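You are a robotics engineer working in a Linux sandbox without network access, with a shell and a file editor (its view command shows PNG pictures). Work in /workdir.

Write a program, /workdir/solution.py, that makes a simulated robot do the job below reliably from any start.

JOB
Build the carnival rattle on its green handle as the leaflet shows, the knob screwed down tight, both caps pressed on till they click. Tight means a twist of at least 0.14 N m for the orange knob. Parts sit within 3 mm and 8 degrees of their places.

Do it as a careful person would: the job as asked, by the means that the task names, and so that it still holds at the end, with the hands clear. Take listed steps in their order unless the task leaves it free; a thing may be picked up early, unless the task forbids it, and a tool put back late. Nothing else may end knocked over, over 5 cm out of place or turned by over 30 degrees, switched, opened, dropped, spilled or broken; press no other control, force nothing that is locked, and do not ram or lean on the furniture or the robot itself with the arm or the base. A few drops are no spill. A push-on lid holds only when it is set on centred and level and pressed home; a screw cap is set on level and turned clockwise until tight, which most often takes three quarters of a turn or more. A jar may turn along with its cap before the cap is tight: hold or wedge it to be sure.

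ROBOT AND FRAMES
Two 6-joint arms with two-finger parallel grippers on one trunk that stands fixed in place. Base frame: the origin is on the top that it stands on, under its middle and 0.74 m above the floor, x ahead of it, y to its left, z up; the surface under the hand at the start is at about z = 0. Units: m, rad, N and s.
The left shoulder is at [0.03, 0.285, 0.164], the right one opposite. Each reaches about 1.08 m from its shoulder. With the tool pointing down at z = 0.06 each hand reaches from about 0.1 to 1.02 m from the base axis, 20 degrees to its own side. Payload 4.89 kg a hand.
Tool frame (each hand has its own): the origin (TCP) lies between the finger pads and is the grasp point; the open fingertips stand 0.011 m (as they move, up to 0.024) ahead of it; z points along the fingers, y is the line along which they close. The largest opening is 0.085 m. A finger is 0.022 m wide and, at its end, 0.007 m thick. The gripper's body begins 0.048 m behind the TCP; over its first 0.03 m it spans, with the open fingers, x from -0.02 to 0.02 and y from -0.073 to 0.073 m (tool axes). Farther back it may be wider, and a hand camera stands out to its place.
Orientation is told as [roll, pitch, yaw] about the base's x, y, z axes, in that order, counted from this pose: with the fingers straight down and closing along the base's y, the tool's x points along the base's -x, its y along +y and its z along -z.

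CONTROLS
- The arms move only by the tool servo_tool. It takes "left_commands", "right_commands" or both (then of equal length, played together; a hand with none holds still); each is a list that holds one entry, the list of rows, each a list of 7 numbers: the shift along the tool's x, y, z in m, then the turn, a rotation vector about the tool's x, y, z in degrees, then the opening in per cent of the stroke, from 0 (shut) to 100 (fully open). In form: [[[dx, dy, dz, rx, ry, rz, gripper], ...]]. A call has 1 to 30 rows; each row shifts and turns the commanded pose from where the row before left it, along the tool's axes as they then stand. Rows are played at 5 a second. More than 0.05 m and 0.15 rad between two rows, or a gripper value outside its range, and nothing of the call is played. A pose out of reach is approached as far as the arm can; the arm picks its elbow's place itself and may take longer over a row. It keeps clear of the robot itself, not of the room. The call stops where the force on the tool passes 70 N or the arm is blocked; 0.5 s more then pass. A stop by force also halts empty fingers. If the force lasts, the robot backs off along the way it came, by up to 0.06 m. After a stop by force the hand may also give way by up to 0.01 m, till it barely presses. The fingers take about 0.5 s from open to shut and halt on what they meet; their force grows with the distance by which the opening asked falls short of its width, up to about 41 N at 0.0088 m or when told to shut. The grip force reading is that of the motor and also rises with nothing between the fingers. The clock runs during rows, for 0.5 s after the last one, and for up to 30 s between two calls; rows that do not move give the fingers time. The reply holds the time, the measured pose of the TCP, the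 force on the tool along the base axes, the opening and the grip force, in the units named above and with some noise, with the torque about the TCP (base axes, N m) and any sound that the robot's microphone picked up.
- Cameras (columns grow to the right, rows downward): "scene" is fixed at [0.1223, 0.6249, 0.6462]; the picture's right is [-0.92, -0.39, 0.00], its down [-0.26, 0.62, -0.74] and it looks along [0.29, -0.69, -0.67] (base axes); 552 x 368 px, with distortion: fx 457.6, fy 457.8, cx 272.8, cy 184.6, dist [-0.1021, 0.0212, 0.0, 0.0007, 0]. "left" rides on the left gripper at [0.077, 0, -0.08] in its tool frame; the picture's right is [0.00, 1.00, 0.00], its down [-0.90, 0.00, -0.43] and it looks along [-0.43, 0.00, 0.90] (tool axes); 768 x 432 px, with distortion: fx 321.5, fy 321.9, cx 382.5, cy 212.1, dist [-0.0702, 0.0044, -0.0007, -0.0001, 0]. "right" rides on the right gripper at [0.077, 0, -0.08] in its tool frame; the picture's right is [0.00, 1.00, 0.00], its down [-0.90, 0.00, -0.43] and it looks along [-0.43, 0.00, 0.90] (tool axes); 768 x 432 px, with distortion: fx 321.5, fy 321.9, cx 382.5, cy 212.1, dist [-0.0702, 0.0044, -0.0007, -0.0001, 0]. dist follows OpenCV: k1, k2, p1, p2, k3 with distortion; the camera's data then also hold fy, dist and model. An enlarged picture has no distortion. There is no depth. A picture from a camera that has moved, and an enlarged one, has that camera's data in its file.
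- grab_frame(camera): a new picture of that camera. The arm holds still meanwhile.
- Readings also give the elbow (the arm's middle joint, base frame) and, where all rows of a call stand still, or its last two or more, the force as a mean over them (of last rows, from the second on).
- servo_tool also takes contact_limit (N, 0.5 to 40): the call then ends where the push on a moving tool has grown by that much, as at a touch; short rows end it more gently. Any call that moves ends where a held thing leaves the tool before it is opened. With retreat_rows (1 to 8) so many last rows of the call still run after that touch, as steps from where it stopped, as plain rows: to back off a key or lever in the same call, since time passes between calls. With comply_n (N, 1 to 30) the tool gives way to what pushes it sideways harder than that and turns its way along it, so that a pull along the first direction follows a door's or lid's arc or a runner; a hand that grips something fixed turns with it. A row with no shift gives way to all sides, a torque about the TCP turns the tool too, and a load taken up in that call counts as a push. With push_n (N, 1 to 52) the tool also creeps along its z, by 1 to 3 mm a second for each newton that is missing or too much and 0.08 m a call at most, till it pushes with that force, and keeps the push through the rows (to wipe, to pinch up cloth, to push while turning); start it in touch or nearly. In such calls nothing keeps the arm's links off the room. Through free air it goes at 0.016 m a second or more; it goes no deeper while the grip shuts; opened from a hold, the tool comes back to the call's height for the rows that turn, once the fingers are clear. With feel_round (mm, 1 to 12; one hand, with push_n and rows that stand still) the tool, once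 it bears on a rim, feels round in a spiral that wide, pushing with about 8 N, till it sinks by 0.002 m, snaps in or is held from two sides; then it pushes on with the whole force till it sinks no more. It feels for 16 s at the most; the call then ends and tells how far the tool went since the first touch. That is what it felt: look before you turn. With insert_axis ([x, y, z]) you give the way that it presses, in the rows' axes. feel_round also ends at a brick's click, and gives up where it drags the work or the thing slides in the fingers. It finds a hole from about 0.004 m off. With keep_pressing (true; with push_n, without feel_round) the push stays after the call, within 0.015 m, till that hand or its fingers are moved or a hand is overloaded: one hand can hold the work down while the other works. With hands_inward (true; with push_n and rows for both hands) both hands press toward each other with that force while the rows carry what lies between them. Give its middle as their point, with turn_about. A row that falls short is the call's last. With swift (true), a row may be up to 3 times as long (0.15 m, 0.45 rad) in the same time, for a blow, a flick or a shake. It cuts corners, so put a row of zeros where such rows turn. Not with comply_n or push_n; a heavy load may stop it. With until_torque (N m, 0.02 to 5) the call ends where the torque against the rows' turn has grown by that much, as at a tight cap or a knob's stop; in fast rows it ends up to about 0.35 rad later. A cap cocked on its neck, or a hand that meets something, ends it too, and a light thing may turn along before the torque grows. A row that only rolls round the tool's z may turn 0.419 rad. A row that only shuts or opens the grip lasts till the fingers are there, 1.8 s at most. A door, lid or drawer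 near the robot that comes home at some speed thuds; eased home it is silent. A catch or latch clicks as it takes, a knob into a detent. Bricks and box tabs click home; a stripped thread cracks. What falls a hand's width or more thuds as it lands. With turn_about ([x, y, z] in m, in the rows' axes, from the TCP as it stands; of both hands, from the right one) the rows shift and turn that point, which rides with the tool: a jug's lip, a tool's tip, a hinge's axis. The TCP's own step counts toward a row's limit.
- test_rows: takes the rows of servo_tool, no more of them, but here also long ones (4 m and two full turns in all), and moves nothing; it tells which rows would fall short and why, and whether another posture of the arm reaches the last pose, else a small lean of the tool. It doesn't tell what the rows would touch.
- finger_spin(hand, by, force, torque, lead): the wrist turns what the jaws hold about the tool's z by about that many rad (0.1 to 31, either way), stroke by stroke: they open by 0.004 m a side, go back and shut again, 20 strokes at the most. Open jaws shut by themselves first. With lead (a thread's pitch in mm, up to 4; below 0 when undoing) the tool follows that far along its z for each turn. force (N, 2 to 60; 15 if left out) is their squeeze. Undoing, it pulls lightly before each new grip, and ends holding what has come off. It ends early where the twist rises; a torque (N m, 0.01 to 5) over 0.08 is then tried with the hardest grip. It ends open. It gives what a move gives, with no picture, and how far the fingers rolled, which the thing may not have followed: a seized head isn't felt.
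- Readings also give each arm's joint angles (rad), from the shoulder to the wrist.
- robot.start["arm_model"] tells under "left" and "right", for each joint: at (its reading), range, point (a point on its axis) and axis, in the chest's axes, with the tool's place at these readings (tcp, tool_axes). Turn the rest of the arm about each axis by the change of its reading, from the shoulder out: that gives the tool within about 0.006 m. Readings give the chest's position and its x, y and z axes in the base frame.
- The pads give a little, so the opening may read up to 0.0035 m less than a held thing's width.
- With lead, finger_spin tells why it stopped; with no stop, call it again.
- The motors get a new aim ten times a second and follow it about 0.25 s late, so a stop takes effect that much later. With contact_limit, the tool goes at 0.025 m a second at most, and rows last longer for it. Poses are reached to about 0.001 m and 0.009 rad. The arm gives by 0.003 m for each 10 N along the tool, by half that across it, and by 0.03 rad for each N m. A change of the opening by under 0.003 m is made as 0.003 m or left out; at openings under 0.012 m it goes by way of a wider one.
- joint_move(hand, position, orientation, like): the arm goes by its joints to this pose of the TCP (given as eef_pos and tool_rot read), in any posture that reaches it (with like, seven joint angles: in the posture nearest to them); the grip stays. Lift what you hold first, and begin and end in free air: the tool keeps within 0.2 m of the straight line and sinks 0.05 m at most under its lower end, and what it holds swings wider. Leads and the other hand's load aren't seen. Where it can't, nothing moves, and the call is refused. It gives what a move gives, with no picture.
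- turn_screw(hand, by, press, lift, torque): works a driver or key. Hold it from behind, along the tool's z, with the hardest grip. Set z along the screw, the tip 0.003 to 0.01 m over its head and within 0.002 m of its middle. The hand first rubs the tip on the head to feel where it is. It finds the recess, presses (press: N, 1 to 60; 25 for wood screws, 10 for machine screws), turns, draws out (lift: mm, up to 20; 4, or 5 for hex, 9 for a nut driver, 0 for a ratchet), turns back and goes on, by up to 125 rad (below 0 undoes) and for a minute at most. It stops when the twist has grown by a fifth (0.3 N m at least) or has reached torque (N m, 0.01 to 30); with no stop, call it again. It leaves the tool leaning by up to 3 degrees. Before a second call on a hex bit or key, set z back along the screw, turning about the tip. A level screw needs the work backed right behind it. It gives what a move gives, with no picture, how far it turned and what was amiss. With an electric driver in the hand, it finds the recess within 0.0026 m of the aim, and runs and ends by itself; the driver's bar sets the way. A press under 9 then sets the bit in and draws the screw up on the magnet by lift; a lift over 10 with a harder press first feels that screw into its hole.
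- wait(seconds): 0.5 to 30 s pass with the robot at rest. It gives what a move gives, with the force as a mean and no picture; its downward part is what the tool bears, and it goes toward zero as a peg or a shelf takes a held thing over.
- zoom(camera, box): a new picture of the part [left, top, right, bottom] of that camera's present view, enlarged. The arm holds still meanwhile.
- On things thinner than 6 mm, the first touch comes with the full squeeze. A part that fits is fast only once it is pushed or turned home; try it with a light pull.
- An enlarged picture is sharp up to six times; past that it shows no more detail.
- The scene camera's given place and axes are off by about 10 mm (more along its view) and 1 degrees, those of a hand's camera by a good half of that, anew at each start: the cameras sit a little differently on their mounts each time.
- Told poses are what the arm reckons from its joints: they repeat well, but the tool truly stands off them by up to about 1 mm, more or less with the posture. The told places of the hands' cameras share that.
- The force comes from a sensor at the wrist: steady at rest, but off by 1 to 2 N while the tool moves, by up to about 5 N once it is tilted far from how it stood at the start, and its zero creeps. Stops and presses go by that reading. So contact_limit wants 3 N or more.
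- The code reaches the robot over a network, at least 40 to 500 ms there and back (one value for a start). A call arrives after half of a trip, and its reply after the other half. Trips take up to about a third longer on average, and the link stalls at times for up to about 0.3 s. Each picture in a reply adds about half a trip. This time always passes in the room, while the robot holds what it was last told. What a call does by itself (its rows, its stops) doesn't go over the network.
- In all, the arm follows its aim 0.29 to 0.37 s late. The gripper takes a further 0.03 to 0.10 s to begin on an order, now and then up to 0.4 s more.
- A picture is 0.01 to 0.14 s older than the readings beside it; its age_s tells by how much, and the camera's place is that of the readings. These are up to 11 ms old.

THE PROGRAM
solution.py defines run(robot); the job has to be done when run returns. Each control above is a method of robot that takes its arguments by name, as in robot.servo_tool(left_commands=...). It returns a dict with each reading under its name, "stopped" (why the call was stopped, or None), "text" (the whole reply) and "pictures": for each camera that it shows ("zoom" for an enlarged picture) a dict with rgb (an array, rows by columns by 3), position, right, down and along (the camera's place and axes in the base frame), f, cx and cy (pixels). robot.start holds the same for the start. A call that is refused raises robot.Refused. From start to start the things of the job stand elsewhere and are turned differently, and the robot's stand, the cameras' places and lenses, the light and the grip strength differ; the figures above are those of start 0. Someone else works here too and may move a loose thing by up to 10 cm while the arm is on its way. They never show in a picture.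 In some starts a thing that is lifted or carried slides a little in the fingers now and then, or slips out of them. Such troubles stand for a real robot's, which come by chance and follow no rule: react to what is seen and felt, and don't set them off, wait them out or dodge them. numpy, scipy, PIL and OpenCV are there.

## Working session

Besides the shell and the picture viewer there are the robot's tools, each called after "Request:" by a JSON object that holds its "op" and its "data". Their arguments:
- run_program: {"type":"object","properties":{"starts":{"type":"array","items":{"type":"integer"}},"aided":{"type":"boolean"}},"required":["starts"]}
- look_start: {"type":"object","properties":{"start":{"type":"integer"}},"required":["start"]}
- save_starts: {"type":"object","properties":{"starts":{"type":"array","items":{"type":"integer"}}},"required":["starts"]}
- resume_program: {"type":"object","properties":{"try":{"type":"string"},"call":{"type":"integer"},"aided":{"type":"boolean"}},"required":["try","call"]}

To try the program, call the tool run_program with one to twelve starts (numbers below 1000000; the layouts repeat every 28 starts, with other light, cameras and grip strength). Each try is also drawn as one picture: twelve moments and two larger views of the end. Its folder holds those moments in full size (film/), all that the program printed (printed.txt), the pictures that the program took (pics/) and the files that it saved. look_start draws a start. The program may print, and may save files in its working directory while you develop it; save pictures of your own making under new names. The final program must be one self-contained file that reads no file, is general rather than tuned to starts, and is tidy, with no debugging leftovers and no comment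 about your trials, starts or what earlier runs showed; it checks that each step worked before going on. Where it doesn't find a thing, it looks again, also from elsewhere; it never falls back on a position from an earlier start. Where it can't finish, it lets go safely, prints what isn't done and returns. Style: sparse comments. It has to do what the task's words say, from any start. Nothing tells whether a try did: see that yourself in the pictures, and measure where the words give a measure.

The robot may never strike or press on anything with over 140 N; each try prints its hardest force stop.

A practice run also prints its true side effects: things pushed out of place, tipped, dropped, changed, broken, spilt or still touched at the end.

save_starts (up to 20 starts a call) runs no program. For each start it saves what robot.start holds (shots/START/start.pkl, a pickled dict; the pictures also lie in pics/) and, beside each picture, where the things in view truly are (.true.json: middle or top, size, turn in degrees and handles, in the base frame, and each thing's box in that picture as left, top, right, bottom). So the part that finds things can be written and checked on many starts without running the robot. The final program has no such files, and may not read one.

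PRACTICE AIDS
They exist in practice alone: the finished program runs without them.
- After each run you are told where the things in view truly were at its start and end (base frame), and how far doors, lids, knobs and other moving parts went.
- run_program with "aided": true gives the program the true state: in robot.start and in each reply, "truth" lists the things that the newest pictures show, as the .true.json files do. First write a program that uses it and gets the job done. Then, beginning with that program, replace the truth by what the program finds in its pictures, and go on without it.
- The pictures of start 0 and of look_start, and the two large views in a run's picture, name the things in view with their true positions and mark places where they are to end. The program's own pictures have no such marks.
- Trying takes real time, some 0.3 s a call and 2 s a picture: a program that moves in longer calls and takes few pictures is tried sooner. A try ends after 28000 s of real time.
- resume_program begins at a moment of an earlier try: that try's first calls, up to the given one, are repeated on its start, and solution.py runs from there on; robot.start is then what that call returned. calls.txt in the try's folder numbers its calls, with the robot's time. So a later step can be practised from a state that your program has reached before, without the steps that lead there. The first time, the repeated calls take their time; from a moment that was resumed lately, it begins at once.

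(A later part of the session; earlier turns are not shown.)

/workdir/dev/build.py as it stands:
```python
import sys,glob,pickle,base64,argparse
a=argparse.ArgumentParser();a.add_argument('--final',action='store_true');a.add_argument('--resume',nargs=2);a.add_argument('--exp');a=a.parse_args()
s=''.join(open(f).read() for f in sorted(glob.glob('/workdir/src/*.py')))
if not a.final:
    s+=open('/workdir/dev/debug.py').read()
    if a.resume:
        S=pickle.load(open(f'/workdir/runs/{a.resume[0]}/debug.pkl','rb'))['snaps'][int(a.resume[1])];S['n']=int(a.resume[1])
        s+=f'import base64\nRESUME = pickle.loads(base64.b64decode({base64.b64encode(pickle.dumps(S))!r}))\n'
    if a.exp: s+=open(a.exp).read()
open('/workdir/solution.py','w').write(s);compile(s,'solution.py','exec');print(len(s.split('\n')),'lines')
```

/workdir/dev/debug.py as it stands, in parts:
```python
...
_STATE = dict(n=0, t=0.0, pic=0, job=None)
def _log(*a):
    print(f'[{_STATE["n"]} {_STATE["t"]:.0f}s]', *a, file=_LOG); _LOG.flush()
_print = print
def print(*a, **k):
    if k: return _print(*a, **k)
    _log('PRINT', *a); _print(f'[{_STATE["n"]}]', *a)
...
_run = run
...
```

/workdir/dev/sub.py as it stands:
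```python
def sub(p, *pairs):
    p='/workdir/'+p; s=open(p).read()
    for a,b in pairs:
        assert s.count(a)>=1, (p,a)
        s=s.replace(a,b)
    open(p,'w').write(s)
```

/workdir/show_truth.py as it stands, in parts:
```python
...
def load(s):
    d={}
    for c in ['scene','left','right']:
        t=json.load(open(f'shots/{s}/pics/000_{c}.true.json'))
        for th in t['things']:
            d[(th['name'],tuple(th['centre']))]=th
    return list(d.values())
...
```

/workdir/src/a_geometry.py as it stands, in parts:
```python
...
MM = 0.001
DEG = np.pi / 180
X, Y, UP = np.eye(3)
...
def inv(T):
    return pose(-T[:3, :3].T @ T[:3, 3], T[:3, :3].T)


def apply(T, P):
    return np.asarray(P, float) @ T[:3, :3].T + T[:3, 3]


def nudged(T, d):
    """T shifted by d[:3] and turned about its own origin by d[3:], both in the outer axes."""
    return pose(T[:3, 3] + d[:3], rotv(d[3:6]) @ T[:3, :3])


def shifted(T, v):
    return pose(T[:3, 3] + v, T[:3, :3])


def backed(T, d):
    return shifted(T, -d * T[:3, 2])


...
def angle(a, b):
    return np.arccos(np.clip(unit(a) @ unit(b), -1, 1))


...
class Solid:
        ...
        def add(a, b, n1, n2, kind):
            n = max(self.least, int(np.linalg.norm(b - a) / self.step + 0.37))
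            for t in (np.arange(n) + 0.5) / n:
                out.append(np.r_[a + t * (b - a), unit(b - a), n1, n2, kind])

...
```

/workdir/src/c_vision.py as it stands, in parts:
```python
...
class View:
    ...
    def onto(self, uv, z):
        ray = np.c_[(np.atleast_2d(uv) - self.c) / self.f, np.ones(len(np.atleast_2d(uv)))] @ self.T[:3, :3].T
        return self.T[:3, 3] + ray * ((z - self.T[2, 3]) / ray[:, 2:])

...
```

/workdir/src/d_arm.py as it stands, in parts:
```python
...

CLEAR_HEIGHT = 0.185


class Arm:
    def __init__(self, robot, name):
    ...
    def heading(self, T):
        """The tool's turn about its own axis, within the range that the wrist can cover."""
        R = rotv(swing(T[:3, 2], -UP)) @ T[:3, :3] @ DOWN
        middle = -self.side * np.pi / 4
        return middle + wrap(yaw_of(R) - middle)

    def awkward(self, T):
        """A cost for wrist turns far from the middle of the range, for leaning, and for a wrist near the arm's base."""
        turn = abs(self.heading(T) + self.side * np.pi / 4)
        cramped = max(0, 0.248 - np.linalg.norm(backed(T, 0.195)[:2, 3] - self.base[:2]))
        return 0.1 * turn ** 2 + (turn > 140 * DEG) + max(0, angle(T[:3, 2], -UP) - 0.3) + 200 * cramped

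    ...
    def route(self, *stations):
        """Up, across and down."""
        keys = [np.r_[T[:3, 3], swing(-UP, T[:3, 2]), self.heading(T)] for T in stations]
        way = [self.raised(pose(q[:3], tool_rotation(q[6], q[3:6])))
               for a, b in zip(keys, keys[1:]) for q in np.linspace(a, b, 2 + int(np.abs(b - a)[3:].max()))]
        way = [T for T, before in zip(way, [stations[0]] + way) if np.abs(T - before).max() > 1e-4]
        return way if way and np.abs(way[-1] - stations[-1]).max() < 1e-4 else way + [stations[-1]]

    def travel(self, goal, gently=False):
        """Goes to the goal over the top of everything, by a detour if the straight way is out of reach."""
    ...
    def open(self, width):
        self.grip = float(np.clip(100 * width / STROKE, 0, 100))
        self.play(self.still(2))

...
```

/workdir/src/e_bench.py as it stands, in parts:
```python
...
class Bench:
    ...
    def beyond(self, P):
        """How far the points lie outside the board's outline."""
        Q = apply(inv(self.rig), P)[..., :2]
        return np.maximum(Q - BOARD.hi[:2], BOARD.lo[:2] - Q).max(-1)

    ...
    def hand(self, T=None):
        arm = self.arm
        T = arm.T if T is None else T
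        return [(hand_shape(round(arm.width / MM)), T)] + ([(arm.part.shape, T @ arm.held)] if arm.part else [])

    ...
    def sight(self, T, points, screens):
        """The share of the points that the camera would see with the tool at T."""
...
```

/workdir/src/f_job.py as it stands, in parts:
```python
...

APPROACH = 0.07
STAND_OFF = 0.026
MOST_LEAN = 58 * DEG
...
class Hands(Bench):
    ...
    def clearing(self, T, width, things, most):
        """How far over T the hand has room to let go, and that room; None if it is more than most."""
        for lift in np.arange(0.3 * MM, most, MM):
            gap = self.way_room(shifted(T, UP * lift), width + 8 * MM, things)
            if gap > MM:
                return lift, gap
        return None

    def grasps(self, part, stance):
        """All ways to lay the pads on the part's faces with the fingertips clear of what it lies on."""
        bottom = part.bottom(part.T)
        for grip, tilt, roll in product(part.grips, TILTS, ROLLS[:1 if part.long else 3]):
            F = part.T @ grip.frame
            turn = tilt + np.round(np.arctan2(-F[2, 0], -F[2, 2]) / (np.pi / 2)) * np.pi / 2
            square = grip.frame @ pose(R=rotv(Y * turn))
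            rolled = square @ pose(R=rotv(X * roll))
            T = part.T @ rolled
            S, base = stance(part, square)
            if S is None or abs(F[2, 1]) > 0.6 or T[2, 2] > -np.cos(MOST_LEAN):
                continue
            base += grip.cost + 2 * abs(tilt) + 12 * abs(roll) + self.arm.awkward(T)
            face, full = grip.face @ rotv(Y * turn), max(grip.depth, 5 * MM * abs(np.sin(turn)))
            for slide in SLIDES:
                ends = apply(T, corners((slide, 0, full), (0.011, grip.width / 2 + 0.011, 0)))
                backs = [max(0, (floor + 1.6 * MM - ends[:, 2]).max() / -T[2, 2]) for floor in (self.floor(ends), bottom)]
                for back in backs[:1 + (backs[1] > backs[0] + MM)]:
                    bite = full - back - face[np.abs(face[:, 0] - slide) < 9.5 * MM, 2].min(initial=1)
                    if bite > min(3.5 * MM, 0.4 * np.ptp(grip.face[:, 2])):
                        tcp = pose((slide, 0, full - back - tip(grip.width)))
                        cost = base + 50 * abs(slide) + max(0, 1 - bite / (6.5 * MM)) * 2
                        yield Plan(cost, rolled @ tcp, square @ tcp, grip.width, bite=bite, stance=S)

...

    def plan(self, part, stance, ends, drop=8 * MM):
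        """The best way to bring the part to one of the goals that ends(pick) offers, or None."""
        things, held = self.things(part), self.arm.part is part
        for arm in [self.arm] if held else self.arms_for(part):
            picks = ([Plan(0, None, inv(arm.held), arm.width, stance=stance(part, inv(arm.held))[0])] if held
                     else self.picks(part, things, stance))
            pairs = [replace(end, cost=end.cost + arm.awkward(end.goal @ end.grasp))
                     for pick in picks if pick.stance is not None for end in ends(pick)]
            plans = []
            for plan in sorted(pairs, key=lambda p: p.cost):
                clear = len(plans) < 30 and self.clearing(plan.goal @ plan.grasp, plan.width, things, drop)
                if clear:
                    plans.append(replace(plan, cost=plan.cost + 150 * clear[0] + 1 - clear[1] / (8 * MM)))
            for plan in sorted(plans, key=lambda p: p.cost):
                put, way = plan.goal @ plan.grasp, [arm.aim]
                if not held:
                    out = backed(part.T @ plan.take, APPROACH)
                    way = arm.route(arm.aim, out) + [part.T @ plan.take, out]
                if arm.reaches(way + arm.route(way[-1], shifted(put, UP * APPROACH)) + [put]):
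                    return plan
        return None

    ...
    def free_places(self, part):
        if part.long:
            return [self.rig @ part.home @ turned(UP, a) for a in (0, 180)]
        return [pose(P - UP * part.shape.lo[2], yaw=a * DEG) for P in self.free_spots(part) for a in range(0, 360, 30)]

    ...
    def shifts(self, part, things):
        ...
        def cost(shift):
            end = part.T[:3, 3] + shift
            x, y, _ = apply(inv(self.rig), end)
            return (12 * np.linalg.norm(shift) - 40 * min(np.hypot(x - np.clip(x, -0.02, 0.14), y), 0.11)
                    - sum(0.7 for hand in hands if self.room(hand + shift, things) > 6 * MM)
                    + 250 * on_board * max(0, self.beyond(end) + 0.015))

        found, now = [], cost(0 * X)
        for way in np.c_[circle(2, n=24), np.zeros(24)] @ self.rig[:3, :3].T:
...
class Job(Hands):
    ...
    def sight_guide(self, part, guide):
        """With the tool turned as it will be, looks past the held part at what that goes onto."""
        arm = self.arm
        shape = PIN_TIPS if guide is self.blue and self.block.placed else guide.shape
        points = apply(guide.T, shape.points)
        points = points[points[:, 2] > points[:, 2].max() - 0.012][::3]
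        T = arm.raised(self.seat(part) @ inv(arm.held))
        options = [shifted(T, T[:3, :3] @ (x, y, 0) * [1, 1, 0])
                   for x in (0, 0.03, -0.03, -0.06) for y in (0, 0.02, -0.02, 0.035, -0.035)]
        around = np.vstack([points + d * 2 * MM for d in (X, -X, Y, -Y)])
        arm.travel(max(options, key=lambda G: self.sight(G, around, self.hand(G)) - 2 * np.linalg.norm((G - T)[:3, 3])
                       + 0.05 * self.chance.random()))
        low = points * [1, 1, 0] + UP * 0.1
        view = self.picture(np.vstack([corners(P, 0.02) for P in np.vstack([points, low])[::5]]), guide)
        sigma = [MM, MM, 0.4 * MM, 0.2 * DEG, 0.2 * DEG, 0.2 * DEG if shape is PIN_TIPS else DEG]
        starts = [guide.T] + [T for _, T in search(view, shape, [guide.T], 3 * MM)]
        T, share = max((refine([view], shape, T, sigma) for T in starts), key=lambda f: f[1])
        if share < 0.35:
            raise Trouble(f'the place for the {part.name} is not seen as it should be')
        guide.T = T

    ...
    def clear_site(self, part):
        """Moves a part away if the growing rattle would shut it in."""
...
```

```bash
cd /workdir && cat src/e_bench.py
```

```text
# ---------------------------------------------------------------- what stands where

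# Where the camera goes to look for parts, and the corners of the area that is searched, in the rig frame.
LOOKOUTS = [(0.05, 0.06, 0.40), (0.20, 0.11, 0.38), (-0.12, 0.11, 0.38), (0.06, -0.03, 0.36), (0.06, 0.15, 0.40)]
AREA = np.array([(-0.42, -0.2), (0.48, 0.24)])
BOARD_SPOTS = [(x, y, BOARD_TOP) for x in np.linspace(-0.2, 0.3, 26) for y in np.linspace(-0.05, 0.1, 9)]


def blobs(view, like, z, least, most):
    """Patches of a picture by their area on the level z, largest first: (middle, heading of the long side)."""
    _, labels, stats, _ = cv2.connectedComponentsWithStats((like > 0.5).astype(np.uint8))
    pixel = ((view.T[2, 3] - z) / view.f) ** 2
    found = []
    for k in 1 + np.argsort(-stats[1:, 4]):
        if least < stats[k, 4] * pixel < most:
            P = view.onto(np.argwhere(labels == k)[:, ::-1], z)
            long = np.linalg.eigh(np.cov(P[:, :2].T))[1][:, 1]
            found.append((P.mean(0), np.arctan2(long[1], long[0])))
    return found


def dark_on_wood(view, rig):
    """Whether a picture has the post's dark top and the board's brown where this pose of the rig puts them."""
    uv = view.project(apply(rig, BOARD_SPOTS + [(0.118, 0, 0.096)]))
    colours, seen = sample(view.smooth, uv[:, None])[:, 0], view.inside(uv)
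    if not seen[-1] or seen.mean() < 0.6:
        return False
    red, _, blue = np.median(colours[seen], 0)
    return red > 1.25 * blue and colours[-1, 0] < 0.75 * red


def pale_wood(view, rig):
    """The pixels that are a little yellower and paler than the board."""
    board = view.hsv[view.pixels(apply(rig, BOARD_SPOTS))]
    hue, strength, _ = cv2.split(view.hsv - np.median(board, 0)) if len(board) else cv2.split(0 * view.hsv)
    like = ((np.abs(hue - 7) < 4) & (np.abs(strength + 0.04) < 0.09)).astype(np.uint8)
    return cv2.morphologyEx(cv2.medianBlur(like, 3), cv2.MORPH_OPEN, np.ones((3, 3)))


def looks_wooden(view, rig, T):
    """Whether the tongue, if it lay at T, would show a little yellower than the board."""
    core = [(x, 0, z) for x in np.linspace(-0.052, 0.052, 20) for z in (-0.007, 0, 0.007)]
    board, own = (view.hsv[view.pixels(P)] for P in (apply(rig, BOARD_SPOTS), apply(T, core)))
    return len(board) < 5 or np.sum(np.abs(own[:, 0] - np.median(board[:, 0]) - 8.5) < 6) > 15


def level_sigma(part):
    return [4 * MM, 4 * MM, 0.6 * MM, 0.3 * DEG, 0.3 * DEG, 1e-4 if part.turns > 12 else 6 * DEG]


def right_way_up(view, part, T):
    """Whether the end that faces the camera shows a dark hole just if it should."""
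    facing = unit(view.T[:3, 3] - T[:3, 3]) @ T[:3, 2]
    if not part.blind_hole or abs(facing) < 0.6:
        return True
    z = np.sign(facing) * part.shape.hi[2]
    P = apply(T, [np.c_[circle(d * MM), np.full(32, z)] for d in (3, 9.5)])
    middle, around = np.median(sample(view.smooth, view.project(P)).sum(2), 1)
    return view.hidden(P[0]).any() or (middle < 0.72 * around) == (facing < 0)


class Bench:
    """Finds the rig and the parts with the hand cameras and keeps track of them."""

    def __init__(self, robot):
        self.robot = robot
        self.left, self.right = Arm(robot, 'left'), Arm(robot, 'right')
        self.arm = self.rig = None
        self.spindle, self.post = Thing(HANDLE), Thing(POST)
        self.parts = kit()
        self.blue, self.cog, self.block, self.tongue, self.checked, self.washer, self.knob, *self.caps = self.parts
        self.chance = np.random.default_rng(0)

    def things(self, *but):
        known = [t for t in [self.spindle, self.post] + self.parts if t.T is not None and t not in but]
        return [(HOLDERS, self.rig), (STAND, self.rig)] + [(t.shape, t.T) for t in known]

    def beyond(self, P):
        """How far the points lie outside the board's outline."""
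        Q = apply(inv(self.rig), P)[..., :2]
        return np.maximum(Q - BOARD.hi[:2], BOARD.lo[:2] - Q).max(-1)

    def floor(self, P):
        return self.rig[2, 3] + BOARD_TOP * (self.beyond(P) < 2 * MM)

    def hand(self, T=None):
        arm = self.arm
        T = arm.T if T is None else T
        return [(hand_shape(round(arm.width / MM)), T)] + ([(arm.part.shape, T @ arm.held)] if arm.part else [])

    def room(self, P, things):
        """The least distance of the points from the things, counted up to 8 mm; negative if too low or too far out."""
        Q = apply(inv(self.rig), P)
        reach = max([BOARD.hi[1] + 0.015] + [apply(inv(self.rig) @ p.T, p.shape.corners)[:, 1].max() + 3 * MM
                                             for p in self.parts if p.T is not None])
        leaflet = (Q[:, 2] < 0.28) & (Q[:, 1] > reach + 0.5 * Q[:, 2])
        if leaflet.any() or Q[:, 2].min() < MM or BOARD.distance(Q).min() < MM:
            return -1.0
        return gap_to(things, P[Q[:, 2] < 0.18])

    def picture(self, points=None, *but):
        view = self.arm.view(points)
        view.screens = self.hand() + (self.things(*but) + [(BOARD_CORE, self.rig)] if self.rig is not None else [])
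        return view

    def sight(self, T, points, screens):
        """The share of the points that the camera would see with the tool at T."""
        camera = T @ self.arm.mount
        Q = apply(inv(camera), points)
        seen = np.all(np.abs(Q[:, :2]) < Q[:, 2:] * [1.1, 0.62], 1)
        for shape, S in screens:
            seen &= ~shape.blocks(apply(inv(S), points), apply(inv(S), camera[:3, 3]))
        return seen.mean()

    def other(self, arm):
        return self.left if arm is self.right else self.right

    def use(self, arm):
        if arm is not self.arm:
            self.other(arm).travel(self.other(arm).rest)
            self.arm = arm

    def nearer(self, point, slack=0.04):
        return self.left if point[1] > (-slack if self.arm is self.left else slack) else self.right

    def looking_down(self, eye):
        R = tool_rotation(0, Y * 22 * DEG)
        return pose(eye - R @ self.arm.mount[:3, 3], R)

    def look_down_from(self, eye):
        self.arm.grip = 100.0
        self.arm.attempt(*self.arm.route(self.arm.aim, self.looking_down(eye)))

    def find_rig(self):
        for eye in ((0.28, -0.03, 0.44), (0.25, -0.15, 0.44), (0.25, 0.12, 0.44), (0.42, 0, 0.48)):
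            self.look_down_from(np.array(eye))
            view = self.picture()
            found = []
            for at, _ in blobs(view, view.tint('green'), 0.09, 5e-5, 3e-3)[:8]:
                guesses = [pose(at * [1, 1, 0], yaw=a * DEG) for a in range(0, 360, 4)]
                guesses = [T for T in guesses if not view.hidden(apply(T, RIG.corners)).any()]
                found += [refine([view], RIG, T, [0.01, 0.01, 0.01, 0.01, 0.01, 0.05], (4, 3, 3))
                          for _, T in search(view, RIG, guesses, 0.025)[:3]]
            T, share = max((f for f in found if dark_on_wood(view, f[0])), key=lambda f: f[1], default=(None, 0))
            if share > 0.6:
                self.rig = self.spindle.T = self.post.T = pose(T[:3, 3] * [1, 1, 0], yaw=yaw_of(T))
                return
        raise Trouble('the stand with the handle was not found')

    def calibrate(self):
        """Finds how the camera sits on this hand, its colour cast and the rig's place, from pictures of the rig."""
        arm, s = self.arm, self.arm.side
        middle = np.array([0.06, 0, 0.06])
        stations = [((0.03, 0, 0.15), 0, (0, 0)), ((0, 0, 0.15), 90 * s, (0, 0)),
                    ((0.04, 0.03 * s, 0.2), 0, (-20 * s, 10)), ((0.04, 0, 0.15), -45 * s, (0, 25)),
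                    ((0, 0, 0.15), -90 * s, (0, 0))]
        shots, board = [], []
        arm.open(STROKE)
        for lift in (0, 0.03):
            for at, heading, lean in stations:
                R = tool_rotation(heading * DEG, np.r_[lean, 0] * DEG)
                arm.attempt(*arm.route(arm.aim, pose(apply(self.rig, middle) + at + UP * lift, R)))
                view = arm.view(apply(self.rig, corners(middle, (0.095, 0.035, 0.05))))
                view.screens = self.hand() + [(HANDLE, self.rig)]
                guesses = [nudged(self.rig, np.r_[0, 0, dz, 0, 0, a * DEG])
                           for dz in (-0.01, 0, 0.01) for a in (-1.5, 0, 1.5)]
                fits = [refine([view], RIG, T, [0.02] * 3 + [0.04] * 3, (10, 8, 5, 4, 3, 3))
                        for _, T in search(view, RIG, guesses, 0.03)[:3]]
                T, share = max(fits, key=lambda f: f[1], default=(None, 0))
                if share > 0.75:
                    shots.append((arm.T, inv(view.T) @ T @ pose(middle)))
                    board.extend(view.smooth[view.pixels(apply(T, BOARD_SPOTS))])
            if len(shots) < 5:
                continue

            def mount(x):
                return arm.mount @ pose(x[:3], rotv(x[3:6]))

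            def rig(x):
                return pose(self.rig[:3, 3] * [1, 1, 0] + x[6:9], yaw=yaw_of(self.rig) + x[9])

            def misfit(x):
                apart = [offset(T @ mount(x) @ seen, rig(x) @ pose(middle)) * [1, 1, 1, 0.1, 0.1, 0.1]
                         for T, seen in shots]
                return np.r_[np.ravel(apart), 0.4 * (x[8] - 0.3 * MM), 0.02 * x[:3], 0.01 * x[3:6]] / MM

            fit = least_squares(misfit, np.zeros(10), x_scale=MM, loss='soft_l1', f_scale=0.3)
            if np.median(np.abs(fit.fun)) < 0.4:
                arm.mount, arm.gains = mount(fit.x), arm.gains * BOARD_TONE / tone(np.array(board))
                self.rig = self.spindle.T = self.post.T = rig(fit.x)
                return
        raise Trouble(f'the {arm.name} camera could not be calibrated')

    def follow_rig(self):
        """Looks whether the board has been shifted; if so, all that stands on it has gone along."""
        self.look_down_from(apply(self.rig, (0.06, 0.13, 0.36)))
        view = self.picture(apply(self.rig, corners((0.06, 0, 0.06), (0.14, 0.08, 0.05))))
        view.screens = self.hand() + [(p.shape, p.T) for p in self.parts if p.placed and p.T is not None]
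        sigma = [3 * MM, 3 * MM, 0.1 * MM, 1e-4, 1e-4, DEG]
        hits = search(view, RIG, [self.rig @ turned(UP, a) for a in range(-12, 13, 2)], 0.05)[:3]
        fits = [refine([view], RIG, T, sigma) for T in [self.rig] + [T for _, T in hits]]
        T, share = max(fits, key=lambda f: f[1])
        if share > 0.6 and np.abs(apply(T, RIG.corners) - apply(self.rig, RIG.corners)).max() > 2 * MM:
            for thing in [self.spindle, self.post] + self.parts:
                thing.T = None if thing.T is None else T @ inv(self.rig) @ thing.T
            self.rig = T

    def surroundings(self, part, T, radius):
        size = part.shape.corners if part.long else corners(0, part.radius)
        return np.vstack([corners(P, radius * np.array([1, 1, 0])) for P in apply(T, size)])

    def plausible(self, part, T):
        P = apply(T, part.shape.points[::3])
        taken = any(np.linalg.norm((p.T - T)[:3, 3]) < 6 * MM for p in self.parts if p is not part and p.T is not None)
        sunk = (P[:, 2] - self.floor(P) * (self.beyond(P) < -3 * MM)).min() < -4 * MM
        return not (taken or sunk) and gap_to(self.things(part)[1:], P) > -2.9 * MM

    def propped(self, part, T):
        P = apply(T, part.shape.points[::3])
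        return gap_to(self.things(part), P) < 4 * MM or np.ptp(self.floor(P)) > 0

    def shown(self, views, part, T):
        hidden = min(view.hidden(apply(T, part.shape.points)).mean() for view in views)
        if part is self.tongue:
            stray = all(np.linalg.norm((T - self.rig @ S)[:3, 3]) > 8 * MM for S in (part.home, part.seat))
            if stray and not any(looks_wooden(view, self.rig, T) for view in views):
                return False
        return hidden < 0.75 and self.plausible(part, T) and all(right_way_up(view, part, T) for view in views)

    def glance(self, part, guesses, radius, best=0.6):
        """Looks for the part near the guesses, at their height, from where the camera is."""
        view = self.picture(self.surroundings(part, guesses[0], radius), part)
        part.T = None
        for _, T in search(view, part.shape, guesses, radius)[:6]:
            T, share = refine([view], part.shape, T, level_sigma(part), (12, 8, 5, 3, 3))
            if share > best and self.shown([view], part, T):
                part.T, best = T, share
            if best > 0.9:
                break
        return part.T is not None

    def two_views(self, part, T, radius):
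        """Enlarged pictures of a place from two sides from which little hides it."""
        self.use(self.nearer(T[:3, 3], 0.15))
        things, points = self.things(part) + [(BOARD_CORE, self.rig)], apply(T, part.shape.points[::5])
        worth = {}
        for k, r in product(range(8), (0.07, 0.12, 0.17)):
            eye = np.r_[T[:2, 3] + circle(2 * r, n=8)[k], 0.33]
            S = self.looking_down(eye)
            if self.room(apply(S, hand_points(85, True)), []) > 0 and eye[0] > 0.17:
                worth[tuple(eye)] = self.sight(S, points, things + [(hand_shape(85), S)]) - 0.15 * (r > 0.15)
        pairs = [(a, b) for a, b in combinations(worth, 2) if 0.12 < np.linalg.norm(np.subtract(a, b)) < 0.2]

        def merit(pair):
            crosswise = np.linalg.norm(np.cross(unit(np.subtract(*pair)), T[:3, 0]))
            return sum(map(worth.get, pair)) + 0.7 * part.long * min(crosswise, 0.8) + 0.1 * self.chance.random()

        views = []
        for eye in max(pairs, key=merit, default=()):
            self.look_down_from(np.array(eye))
            views.append(self.picture(self.surroundings(part, T, radius), part))
        return views

    def study(self, part, level, leaning, radius):
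        """Fits the part to two pictures, from groups of guesses; the leaning ones serve if no level one fits well."""
        views = self.two_views(part, level[0][0], radius)
        eyes = [view.T[:3, 3] for view in views]
        part.T, best = None, 0.6
        for k, guesses in enumerate(level + leaning if views else []):
            if k >= len(level) and best > 0.8:
                break
            hits = [sum((search(view, part.shape, [G], radius) for view in views), []) for G in guesses]
            for (_, A), (_, B) in sorted((h for h in hits if len(h) == 2), key=lambda h: -h[0][0] - h[1][0])[:4]:
                T = pose(meeting(eyes, [A[:3, 3], B[:3, 3]]), A[:3, :3])
                over = part.bottom(T) - self.floor(T[:3, 3])
                for lying in (False, True)[:1 + (k < len(level) and abs(over) < 0.012)]:
                    sigma = level_sigma(part) if lying else [3 * MM] * 3 + [6 * DEG] * 3
                    F, share = refine(views, part.shape, shifted(T, -UP * over * lying), sigma, (14, 10, 7, 5, 3, 3))
                    if lying:
                        F, share = shifted(F, UP * (self.floor(T[:3, 3]) - part.bottom(F))), share + 0.12
                    if share > best and (lying or self.propped(part, F)) and self.shown(views, part, F):
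                        part.T, best = F, share
        return part.T is not None

    def rests(self, part, at, heading):
        """Groups of poses in which the part may lie at a place: the level ones, upright first, and leaning ones."""
        ways = [pose()] + part.sides
        if part.long:
            headings = [heading + np.add.outer([0, 180], [0, -2, 2, -4, 4]).ravel() * DEG] * len(ways)
            slants = [rotv(UP * (heading + a * DEG)) @ rotv(Y * pitch * DEG)
                      for a in np.add.outer([0, 180], range(-9, 10, 3)).ravel()
                      for pitch in np.outer([1, -1], (8, 17, 26, 36, 47, 58)).ravel()]
            leaning = [[pose(at, R) @ way for R in slants] for way in ways[:2]]
        else:
            headings = [np.arange(0, 360 / (part.turns if abs(way[2, 2]) > 0.9 else 1), 7.5) * DEG for way in ways]
            leaning = [[pose(at, rotv(np.r_[lean, 0]) @ rotv(UP * a)) @ way
                        for a in turns[::2] for lean in circle(48 * DEG, n=6)] for way, turns in zip(ways, headings)]
        return [[pose(at, yaw=a) @ way for a in turns] for way, turns in zip(ways, headings)], leaning

    def landing(self, part, eye, through):
        """Where on a ray the part would lie, and whether on some thing rather than on the board or the table."""
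        ray = eye + np.outer(np.arange(0.17, -0.002, -MM) - eye[2], (through - eye) / (through - eye)[2])
        free = np.all([shape.distance(apply(inv(T), ray)) > 0 for shape, T in self.things()], 0)
        met = np.argmin(free & (ray[:, 2] > self.floor(ray)))
        return ray[max(0, met + round(1.3 * part.shape.lo[2] / MM))], not free[met]

    def patches(self, view, part):
        """Places in a wide picture that have the part's colour, each with its heading."""
        like = view.tint(part.colour) if part.colour else pale_wood(view, self.rig)
        area = np.prod(np.sort(part.shape.hi - part.shape.lo)[1:])
        if part is self.checked:
            like = cv2.morphologyEx(like, cv2.MORPH_CLOSE, np.ones((9, 9)))
        found = []
        for at, heading in blobs(view, like, 0.02, 0.15 * area, 5 * area):
            at, on_thing = self.landing(part, view.T[:3, 3], at)
            local = apply(inv(self.rig), at)[:2]
            if np.all((local > AREA[0]) & (local < AREA[1])) and (part.fell is not None or not on_thing):
                found.append((on_thing, len(found), at, heading))
        return [hint[2:] for hint in sorted(found)[:3]]

    def outlines(self, view, part):
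        """Places in a wide picture that show the outline of the part lying flat, each with its heading."""
        way, reach = part.sides[0] if part is self.tongue else pose(), 0.07 if part.long else 0.035
        tiles = apply(self.rig, list(product(*[np.arange(a + reach, b, 1.8 * reach) for a, b in AREA.T], [0])))
        tiles[:, 2] = self.floor(tiles)
        plates = [p.T for p in (self.blue, self.checked) if p.T is not None]
        tiles = np.vstack([tiles] + [apply(T, [(x, 0, 0.003) for x in (-0.05, 0, 0.05)]) for T in plates])
        guesses = [pose(P - UP * part.bottom(way), yaw=a * DEG) @ way
                   for P in tiles for a in range(0, 180, 3 if part.long else 180)]
        view.screens, found = [], []
        for _, T in search(view, part.shape, guesses, reach):
            if all(np.linalg.norm(T[:3, 3] - at) > reach / 2 for at, _ in found) and self.plausible(part, T):
                found.append((T[:3, 3], yaw_of(T)))
            if len(found) == 3:
                break
        return found

    def spot(self, view, part):
        """Looks for the part from where a wide picture was taken; returns the places that need a closer look."""
        if part.home is not None:
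            home = self.rig @ part.home
            if self.sight(self.arm.T, apply(home, part.shape.points), self.hand()) < 0.7 and part.fell is None:
                return []
            if self.glance(part, [home], 6 * MM):
                return []
        hints = [] if part is self.washer else self.patches(view, part)
        if part.home is not None and not hints:
            hints = self.outlines(view, part)
        if part.fell is not None:
            under = self.landing(part, part.fell[:3, 3] + UP, part.fell[:3, 3])[0], yaw_of(part.fell)
            return hints[:1] + [under] + hints[1:]
        for at, heading in hints:
            if part is not self.tongue and not -6 * MM < self.beyond(at) < part.radius:
                upright = self.rests(part, np.r_[at[:2], self.floor(at) - part.shape.lo[2]], heading)[0][0]
                if self.glance(part, upright, 0.012 + part.radius / 10, 0.8):
                    return []
        return hints

    def scan(self):
        """Looks from one place after another till every part is found."""
        for eye in LOOKOUTS:
            missing = sorted((p for p in self.parts if p.T is None), key=lambda p: -p.radius)
            if not missing:
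                return
            eye = apply(self.rig, eye) + self.chance.uniform(-0.015, 0.015, 3)
            self.use(self.nearer(eye, 0.15))
            self.look_down_from(eye)
            wide = self.picture()
            for part, hints in [(p, self.spot(wide, p)) for p in missing]:
                any(self.study(part, *self.rests(part, *hint), 0.016 + part.radius / 3) for hint in hints)
```

```bash
cd /workdir && cat > dev/e_reach.py <<'E'

def experiment(robot):
    class Enough(Exception): pass
    _reaches = Arm.reaches
    def reaches(self, way):
        ok = _reaches(self, way)
        _log('reach', self.name, ok, [(tuple((T[:3, 3] * 1e3).round().astype(int)), round(self.heading(T) / DEG), round(angle(T[:3, 2], -UP) / DEG)) for T in way[-8:]])
        return ok
    Arm.reaches = reaches
    _assemble = Job.assemble
    def assemble(J):
        for a in (J.left, J.right): a.aim = a.T
        J.caps[0].T = None
        J.clear_site(J.caps[1])
        raise Enough
    Job.assemble = assemble
    with suppress(Enough):
        _run(robot)
E
python3 dev/build.py --resume 040_start1004 61 --exp dev/e_reach.py
```

```text
1893 lines
```

Request:
{"op": "resume_program", "data": {"try": "039_start1004", "call": 61}}

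```text
start 1004: the program ran to its end; ended at 189 s after 21 calls; force stops 0; side effects: none; picture: runs/041_start1004/film.png
truly, at the start (base frame, m): blue side plate middle [0.368, 0.072, 0.04], turned -90.0 degrees; yellow cog middle [0.311, -0.056, 0.023], turned 4.0 degrees; thin wooden tongue middle [0.368, -0.12, 0.026], turned -90.0 degrees; red checked side plate middle [0.368, -0.308, 0.022], turned -90.0 degrees; white washer middle [0.298, -0.255, 0.021], turned -90.0 degrees; orange knob middle [0.334, -0.164, 0.02], turned -155.0 degrees; pink cap middle [0.226, -0.206, 0.017], turned 155.0 degrees; rattle leaflet middle [0.559, -0.036, 0.133], turned -84.0 degrees; rattle handle middle [0.238, -0.065, 0.082], turned -90.0 degrees; teal painting t-shirt middle [0.52, -0.614, 0.036], its own corners (two of the hem, then the upper outer ends) [[0.599, -0.61, 0.005], [0.527, -0.618, 0.005], [0.471, -0.516, 0.005], [0.575, -0.691, 0.005]], the middle of its top edge [0.436, -0.591, 0.009], 20% lying open; shirt basket middle [0.523, -0.605, 0.045], turned 90.0 degrees; rattle work board middle [0.293, -0.12, 0.05], turned -90.0 degrees
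truly, at the end (base frame, m): blue side plate middle [0.368, 0.072, 0.04], turned -90.0 degrees; yellow cog middle [0.311, -0.056, 0.023], turned 4.0 degrees; purple slotted block middle [0.217, 0.123, 0.023], turned -154.0 degrees; thin wooden tongue middle [0.368, -0.12, 0.026], turned -90.0 degrees; red checked side plate middle [0.368, -0.308, 0.022], turned -90.0 degrees; white washer middle [0.298, -0.255, 0.021], turned -90.0 degrees; orange knob middle [0.334, -0.164, 0.02], turned -155.0 degrees; pink cap middle [0.299, -0.333, 0.017], turned -175.0 degrees; rattle work board middle [0.293, -0.12, 0.05], turned -90.0 degrees; rattle handle middle [0.238, -0.065, 0.082], turned -90.0 degrees; folded teal t-shirt middle [0.263, -0.655, 0.031], turned -89.0 degrees; folded teal t-shirt middle [0.273, -0.651, 0.01], turned -91.0 degrees; teal painting t-shirt middle [0.52, -0.614, 0.036], its own corners (two of the hem, then the upper outer ends) [[0.599, -0.61, 0.005], [0.527, -0.618, 0.005], [0.471, -0.516, 0.005], [0.575, -0.691, 0.005]], the middle of its top edge [0.436, -0.591, 0.009], 20% lying open; shirt basket middle [0.523, -0.605, 0.045], turned 90.0 degrees; rattle leaflet middle [0.559, -0.036, 0.133], turned -84.0 degrees
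[82] end 188 s, cpu 11
```

```bash
cd /workdir && cat > dev/e_reach.py <<'E'

def experiment(robot):
    class Enough(Exception): pass
    _reaches = Arm.reaches
    def reaches(self, way):
        ok = _reaches(self, way)
        _log('reach', self.name, ok, ' '.join(f'{(T[:3, 3] * 1e3).round().astype(int)}{round(self.heading(T) / DEG)}/{round(angle(T[:3, 2], -UP) / DEG)}' for T in way if T[2, 3] < 0.06))
        return ok
    Arm.reaches = reaches
    def assemble(J):
        rng = np.random.default_rng(1)
        for a in (J.left, J.right): a.aim = a.T
        cap = J.caps[1]; T0 = cap.T
        J.arms_for = lambda part: [J.right]
        for k in range(14):
            cap.T = nudged(T0, np.r_[rng.normal(0, 0.5 * MM, 2), 0, 0, 0, rng.normal(0, 0.5 * DEG)])
            n = _STATE['n']
            plan = J.plan(cap, righting, onto(J.free_places(cap)))
            _print(k, (apply(inv(J.rig), cap.T[:3, 3]) * 1e3).round(1), _STATE['n'] - n, plan is not None)
        raise Enough
    Job.assemble = assemble
    with suppress(Enough):
        _run(robot)
E
python3 dev/build.py --resume 040_start1004 61 --exp dev/e_reach.py
```

```text
1898 lines
```

Request:
{"op": "resume_program", "data": {"try": "039_start1004", "call": 61}}

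```text
start 1004: the program ran to its end; ended at 235 s after 131 calls; force stops 0; side effects: none; picture: runs/042_start1004/film.png
truly, at the start (base frame, m): blue side plate middle [0.368, 0.072, 0.04], turned -90.0 degrees; yellow cog middle [0.311, -0.056, 0.023], turned 4.0 degrees; thin wooden tongue middle [0.368, -0.12, 0.026], turned -90.0 degrees; red checked side plate middle [0.368, -0.308, 0.022], turned -90.0 degrees; white washer middle [0.298, -0.255, 0.021], turned -90.0 degrees; orange knob middle [0.334, -0.164, 0.02], turned -155.0 degrees; pink cap middle [0.226, -0.206, 0.017], turned 155.0 degrees; rattle leaflet middle [0.559, -0.036, 0.133], turned -84.0 degrees; rattle handle middle [0.238, -0.065, 0.082], turned -90.0 degrees; teal painting t-shirt middle [0.52, -0.614, 0.036], its own corners (two of the hem, then the upper outer ends) [[0.599, -0.61, 0.005], [0.527, -0.618, 0.005], [0.471, -0.516, 0.005], [0.575, -0.691, 0.005]], the middle of its top edge [0.436, -0.591, 0.009], 20% lying open; shirt basket middle [0.523, -0.605, 0.045], turned 90.0 degrees; rattle work board middle [0.293, -0.12, 0.05], turned -90.0 degrees
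truly, at the end (base frame, m): blue side plate middle [0.368, 0.072, 0.04], turned -90.0 degrees; yellow cog middle [0.311, -0.056, 0.023], turned 4.0 degrees; purple slotted block middle [0.217, 0.123, 0.023], turned -154.0 degrees; thin wooden tongue middle [0.368, -0.12, 0.026], turned -90.0 degrees; red checked side plate middle [0.368, -0.308, 0.022], turned -90.0 degrees; white washer middle [0.298, -0.255, 0.021], turned -90.0 degrees; orange knob middle [0.334, -0.164, 0.02], turned -155.0 degrees; pink cap middle [0.275, 0.046, 0.017], turned -26.0 degrees; pink cap middle [0.226, -0.206, 0.017], turned 155.0 degrees; rattle handle middle [0.238, -0.065, 0.082], turned -90.0 degrees; rattle work board middle [0.293, -0.12, 0.05], turned -90.0 degrees; rattle leaflet middle [0.559, -0.036, 0.133], turned -84.0 degrees
0 [141.4 -11.5  17. ] 7 True
1 [141.4 -12.3  17. ] 7 True
2 [141.5 -11.9  17. ] 7 True
3 [141.8 -11.5  17. ] 1 True
4 [141.9 -12.   17. ] 1 True
5 [141.8 -11.4  17. ] 1 True
6 [142.  -12.1  17. ] 1 True
7 [141.2 -11.8  17. ] 7 True
8 [142.8 -13.   17. ] 30 False
9 [141.7 -11.9  17. ] 1 True
10 [142.4 -10.6  17. ] 1 True
11 [141.5 -10.7  17. ] 7 True
12 [142.7 -11.9  17. ] 30 False
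13 [142.5 -11.6  17. ] 30 False
[192] end 0 s, cpu 70
```

```bash
cd /workdir && python3 dev/build.py --final; grep -E "reach |test_rows" runs/042_start1004/log.txt | sed -e 's/  */ /g' | awk 'NR<=14 || (NR>=64 && NR<=125)' | cut -c1-210 | awk '!/test_rows/ || c++%6==0'
```

```text
1758 lines
[62 0s] test_rows right hand would fall short: row 4 (row 4: the arm would meet the robot's body; short by 0.019 m and 0.0 rad; another posture of the arm reaches the last pose)
[62 0s] reach right False [ 228 -218 39]90/10 [ 306 -344 39]120/10
[63 0s] reach right False [ 228 -218 39]90/10 [ 310 -340 39]150/10
[64 0s] reach right False [ 228 -218 39]90/10 [ 294 -323 39]-60/10
[65 0s] reach right False [ 228 -218 39]90/10 [ 242 -294 39]180/10
[66 0s] reach right False [ 228 -218 39]90/10 [ 312 -334 39]180/10
[67 0s] reach right False [ 228 -218 39]90/10 [ 300 -322 39]-90/10
[68 0s] reach right True [ 228 -216 38]90/6 [ 305 -343 38]120/6
[69 0s] test_rows right hand would fall short: row 4 (row 4: the arm would meet the robot's body; short by 0.019 m and 0.0 rad; another posture of the arm reaches the last pose)
[97 0s] reach right False [ 226 -217 38]90/6 [ 300 -344 38]90/6
[98 0s] reach right False [ 226 -217 38]90/6 [ 310 -334 38]180/6
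[99 0s] reach right False [ 226 -217 38]90/6 [ 300 -323 38]-90/6
[100 0s] reach right False [ 226 -219 39]90/10 [ 306 -344 39]120/10
[101 0s] reach right False [ 226 -216 39]90/10 [ 304 -341 39]120/10
[102 0s] reach right False [ 226 -219 39]90/10 [ 310 -340 39]150/10
[103 0s] test_rows right hand would fall short: row 4 (row 4: the arm would meet the robot's body; short by 0.02 m and 0.0 rad; no clear posture reaches the last pose from here; i
[103 0s] reach right False [ 226 -219 39]90/10 [ 294 -323 39]-60/10
[104 0s] reach right False [ 226 -216 39]90/10 [ 308 -338 39]150/10
[105 0s] reach right False [ 226 -216 39]90/10 [ 295 -326 39]-60/10
[106 0s] reach right False [ 226 -219 39]90/10 [ 242 -294 39]180/10
[107 0s] reach right False [ 226 -219 39]90/10 [ 312 -334 39]180/10
[108 0s] reach right False [ 226 -219 39]90/10 [ 300 -322 39]-90/10
[109 0s] test_rows right hand would fall short: row 5 (row 5: the arm would meet the robot's body; short by 0.003 m and 0.0 rad; another posture of the arm reaches the last pose)
[109 0s] reach right False [ 226 -217 38]-90/6 [ 309 -328 38]30/6
[110 0s] reach right False [ 226 -217 38]-90/6 [ 305 -325 38]60/6
[111 0s] reach right False [ 226 -216 39]90/10 [ 309 -334 39]180/10
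[112 0s] reach right False [ 226 -216 39]90/10 [ 300 -325 39]-90/10
[113 0s] reach right False [ 226 -217 38]-90/6 [ 310 -334 38]0/6
[114 0s] reach right False [ 226 -217 38]-90/6 [ 300 -323 38]90/6
[115 0s] test_rows right hand would fall short: row 5 (row 5: the arm would meet the robot's body; short by 0.003 m and 0.0 rad; another posture of the arm reaches the last pose)
[115 0s] reach right False [ 226 -217 38]-90/6 [ 309 -339 38]-30/6
[116 0s] reach right False [ 226 -217 38]-90/6 [ 295 -325 38]120/6
[117 0s] reach right False [ 226 -216 39]90/10 [ 239 -294 39]180/10
[118 0s] reach right False [ 226 -217 38]90/6 [ 309 -328 38]210/6
[119 0s] reach right False [ 226 -217 38]90/6 [ 305 -325 38]-120/6
[120 0s] reach right False [ 226 -217 38]-90/6 [ 305 -343 38]-60/6
[121 0s] test_rows right hand would fall short: row 4 (row 4: the arm would meet the robot's body; short by 0.019 m and 0.0 rad; another posture of the arm reaches the last pose)
[121 0s] reach right False [ 226 -216 39]90/10 [ 300 -343 39]90/10
[122 0s] reach right False [ 226 -219 39]90/10 [ 300 -346 39]90/10
[123 0s] reach right False [ 223 -219 39]75/10 [ 303 -345 39]105/10
[124 0s] reach right True [ 227 -216 38]90/6 [ 305 -343 38]120/6
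[125 0s] reach right True [ 228 -217 38]90/6 [ 305 -343 38]120/6
[126 0s] reach right False [ 228 -218 39]90/10 [ 306 -344 39]120/10
[127 0s] reach right False [ 228 -218 39]90/10 [ 310 -340 39]150/10
[128 0s] reach right False [ 228 -218 39]90/10 [ 294 -323 39]-60/10
[129 0s] test_rows right hand would fall short: row 4, 8, 9, 10 (row 4: the arm would meet the robot's body; short by 0.018 m and 0.0 rad; another posture of the arm reaches the l
```

```bash
cd /workdir && python3 - <<'E'
import pickle,glob,numpy as np
s=set()
for f in sorted(glob.glob('shots/*/start.pkl')):
    d=pickle.load(open(f,'rb'))
    m=d['arm_model']
    s.add((tuple(np.round(m['right']['point'][0],3)),tuple(np.round(m['left']['point'][0],3)),tuple(np.round(d['chest position'],3)) if 'chest position' in d else None))
print(s)
print(np.round(m['right']['point'],3)); print(np.round(m['right']['axis'],2))
E
cat dev/lib.py; cat dev/sub.py
```

```text
{((np.float64(0.06), np.float64(-0.42), np.float64(0.0)), (np.float64(0.06), np.float64(0.42), np.float64(0.0)), (np.float64(-0.0), np.float64(-0.0), np.float64(0.164)))}
[[ 0.06  -0.42   0.   ]
 [ 0.026 -0.286  0.   ]
 [ 0.026 -0.286  0.   ]
 [ 0.093 -0.404  0.424]
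 [ 0.473 -0.307  0.406]
 [ 0.441 -0.184  0.406]
 [ 0.538 -0.159  0.306]]
[[ 0.    0.    1.  ]
 [-0.25  0.97  0.  ]
 [ 0.    0.    0.  ]
 [-0.25  0.97  0.  ]
 [ 0.25 -0.97  0.  ]
 [-0.97 -0.25 -0.  ]
 [ 0.    0.   -1.  ]]
import pickle,glob,sys,os,json,time
for _f in sorted(glob.glob('/workdir/src/*.py')): exec(compile(open(_f).read(),_f,'exec'))
np.set_printoptions(suppress=True,linewidth=200,precision=2)
def overlay(view,items,scale=1):
    im=np.clip(view.rgb*1.3,0,255).astype(np.uint8)
    if scale!=1: im=cv2.resize(im,None,fx=scale,fy=scale,interpolation=cv2.INTER_CUBIC)
    for shape,T in items:
        i,uv,n,rim=seen_edges(view,shape,T)
        for (u,v),r in zip((uv+.5)*scale-.5,rim): cv2.circle(im,(int(u*16),int(v*16)),14,(0,255,0) if r else (0,255,255),-1,cv2.LINE_AA,4)
    return im
def save(ims,cols=2,out='/tmp/m.png'):
    ims=list(ims)
    H=max(i.shape[0] for i in ims);W=max(i.shape[1] for i in ims)
    ims=[np.pad(i,((0,H-i.shape[0]),(0,W-i.shape[1]),(0,0))) for i in ims]
    while len(ims)%cols: ims.append(ims[0]*0)
    cv2.imwrite(out,np.vstack([np.hstack(ims[i:i+cols]) for i in range(0,len(ims),cols)])[...,::-1])
class FakeRobot:
    class Refused(Exception): pass
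    def __init__(s,n=0): s.start=pickle.load(open(f'/workdir/shots/{n}/start.pkl','rb'))
def load_run(run):
    D=pickle.load(open(f'/workdir/runs/{run}/debug.pkl','rb'))
    files=sorted(glob.glob(f'/workdir/runs/{run}/pics/*.png'),key=lambda f:int(os.path.basename(f).split('_')[0]))
    files=[f for f in files if not os.path.basename(f).startswith('000')]
    D['files']=dict(zip(sorted(D['views']),files[-len(D['views']):])) if len(files)>=len(D['views']) else None
    return D
def job_at(S):
    J=Job(FakeRobot(0));J.rig,J.spindle.T,J.post.T,J.arm=S['rig'],S.get('spindle',S.get('handle')),S.get('post',S['rig']),S['arm'] and getattr(J,S['arm'])
    for p,d in zip(J.parts,S['parts']): p.__dict__.update(d)
    for a,d in zip((J.left,J.right),S['arms']):
        a.gains=np.ones(3);a.__dict__.update({k:v for k,v in d.items() if k!='lens'});a.part=None if d['part'] is None else J.parts[d['part']]
        a.lens=dict(d['lens'],rgb=np.zeros(d['lens']['shape']))
    J.__dict__.update(S.get('extra',{}))
    return J
def view_at(D,n):
    d=D['views'][n];J=job_at(d['state']);J.arm.T,J.arm.width=d['tool'],d['w']
    rgb=cv2.imread(D['files'][n])[...,::-1].copy()
    if 'zoom' not in D['files'][n]:
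        lens=J.arm.lens;K=np.array([[lens['f'],0,lens['cx']],[0,lens['fy'],lens['cy']],[0,0,1]],float)
        wide=np.round(np.array(rgb.shape[1::-1])*1.15).astype(int);flat=np.array([[lens['f'],0,wide[0]/2],[0,lens['f'],wide[1]/2],[0,0,1]])
        rgb=cv2.remap(rgb,*cv2.initUndistortRectifyMap(K,np.array(lens['dist'],float),None,flat,tuple(wide),cv2.CV_32FC1),cv2.INTER_LINEAR)
    return J,View(dict(rgb=rgb,f=d['f'],cx=d['c'][0],cy=d['c'][1]),d['T'],J.arm.gains)
def sub(p, *pairs):
    p='/workdir/'+p; s=open(p).read()
    for a,b in pairs:
        assert s.count(a)>=1, (p,a)
        s=s.replace(a,b)
    open(p,'w').write(s)
```

```bash
cd /workdir && python3 - <<'E'
import sys
sys.path.insert(0,'dev')
from sub import sub
sub('src/d_arm.py',
("CLEAR_HEIGHT = 0.185\n", "CLEAR_HEIGHT = 0.185\nAPPROACH = 0.07\nWRIST = 0.195\n"),
("""    def awkward(self, T):
""", """    def cramped(self, P, least):
        \"\"\"How much nearer than least the points come to the arm's base.\"\"\"
        return max(0, least - np.linalg.norm((P - self.base)[..., :2], axis=-1).min())

    def awkward(self, T):
"""),
("""        cramped = max(0, 0.248 - np.linalg.norm(backed(T, 0.195)[:2, 3] - self.base[:2]))
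""", """        cramped = self.cramped(apply(T, [-UP * WRIST, -UP * (WRIST + APPROACH)]), 0.248)
"""))
sub('src/f_job.py',
("APPROACH = 0.07\n", ""),
("""            base += grip.cost + 2 * abs(tilt) + 12 * abs(roll) + self.arm.awkward(T)
""", """            base += grip.cost + 2 * abs(tilt) + 12 * abs(roll)
"""),
("""                        cost = base + 50 * abs(slide) + max(0, 1 - bite / (6.5 * MM)) * 2
""", """                        cost = base + 50 * abs(slide) + max(0, 1 - bite / (6.5 * MM)) * 2 + self.arm.awkward(T @ tcp)
"""),
("""    def plan(self, part, stance, ends, drop=8 * MM):
""", """    def ranked(self, picks, ends, things, drop):
        \"\"\"The best pairs of a pick and a goal at which the hand has room to let go.\"\"\"
        pairs = [replace(end, cost=end.cost + self.arm.awkward(end.goal @ end.grasp))
                 for pick in picks if pick.stance is not None for end in ends(pick)]
        plans = []
        for plan in sorted(pairs, key=lambda p: p.cost):
            clear = len(plans) < 30 and self.clearing(plan.goal @ plan.grasp, plan.width, things, drop)
            if clear:
                plans.append(replace(plan, cost=plan.cost + 150 * clear[0] + 1 - clear[1] / (8 * MM)))
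        return sorted(plans, key=lambda p: p.cost)

    def in_reach(self, part, plan):
        arm, way = self.arm, [self.arm.aim]
        if plan.take is not None:
            out = backed(part.T @ plan.take, APPROACH)
            way = arm.route(arm.aim, out) + [part.T @ plan.take, out]
        if plan.goal is not None:
            put = plan.goal @ plan.grasp
            way += arm.route(way[-1], shifted(put, UP * APPROACH)) + [put]
        return arm.reaches(way)

    def plan(self, part, stance, ends, drop=8 * MM):
"""),
("""            pairs = [replace(end, cost=end.cost + arm.awkward(end.goal @ end.grasp))
                     for pick in picks if pick.stance is not None for end in ends(pick)]
            plans = []
            for plan in sorted(pairs, key=lambda p: p.cost):
                clear = len(plans) < 30 and self.clearing(plan.goal @ plan.grasp, plan.width, things, drop)
                if clear:
                    plans.append(replace(plan, cost=plan.cost + 150 * clear[0] + 1 - clear[1] / (8 * MM)))
            for plan in sorted(plans, key=lambda p: p.cost):
                put, way = plan.goal @ plan.grasp, [arm.aim]
                if not held:
                    out = backed(part.T @ plan.take, APPROACH)
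                    way = arm.route(arm.aim, out) + [part.T @ plan.take, out]
                if arm.reaches(way + arm.route(way[-1], shifted(put, UP * APPROACH)) + [put]):
                    return plan
""", """            plans = self.ranked(picks, ends, things, drop)
            if plans and not held:
                if self.in_reach(part, plans[0]):
                    return plans[0]
                plans = self.ranked([pick for pick in picks if self.in_reach(part, pick)], ends, things, drop)
            for plan in plans:
                if self.in_reach(part, plan):
                    return plan
"""),
("""                    + 250 * on_board * max(0, self.beyond(end) + 0.015))
""", """                    + 250 * on_board * max(0, self.beyond(end) + 0.015)
                    + 80 * (self.left.cramped(end, 0.28) + self.right.cramped(end, 0.28)))
"""),
("""        arm.travel(max(options, key=lambda G: self.sight(G, around, self.hand(G)) - 2 * np.linalg.norm((G - T)[:3, 3])
                       + 0.05 * self.chance.random()))
""", """        options.sort(key=lambda G: 2 * np.linalg.norm((G - T)[:3, 3]) - self.sight(G, around, self.hand(G))
                     - 0.05 * self.chance.random())
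        arm.travel(next((G for G in options[:8] if arm.reaches(arm.route(arm.aim, G))), options[0]))
"""))
E
python3 dev/build.py --resume 040_start1004 61 --exp dev/e_reach.py
```

```text
1920 lines
```

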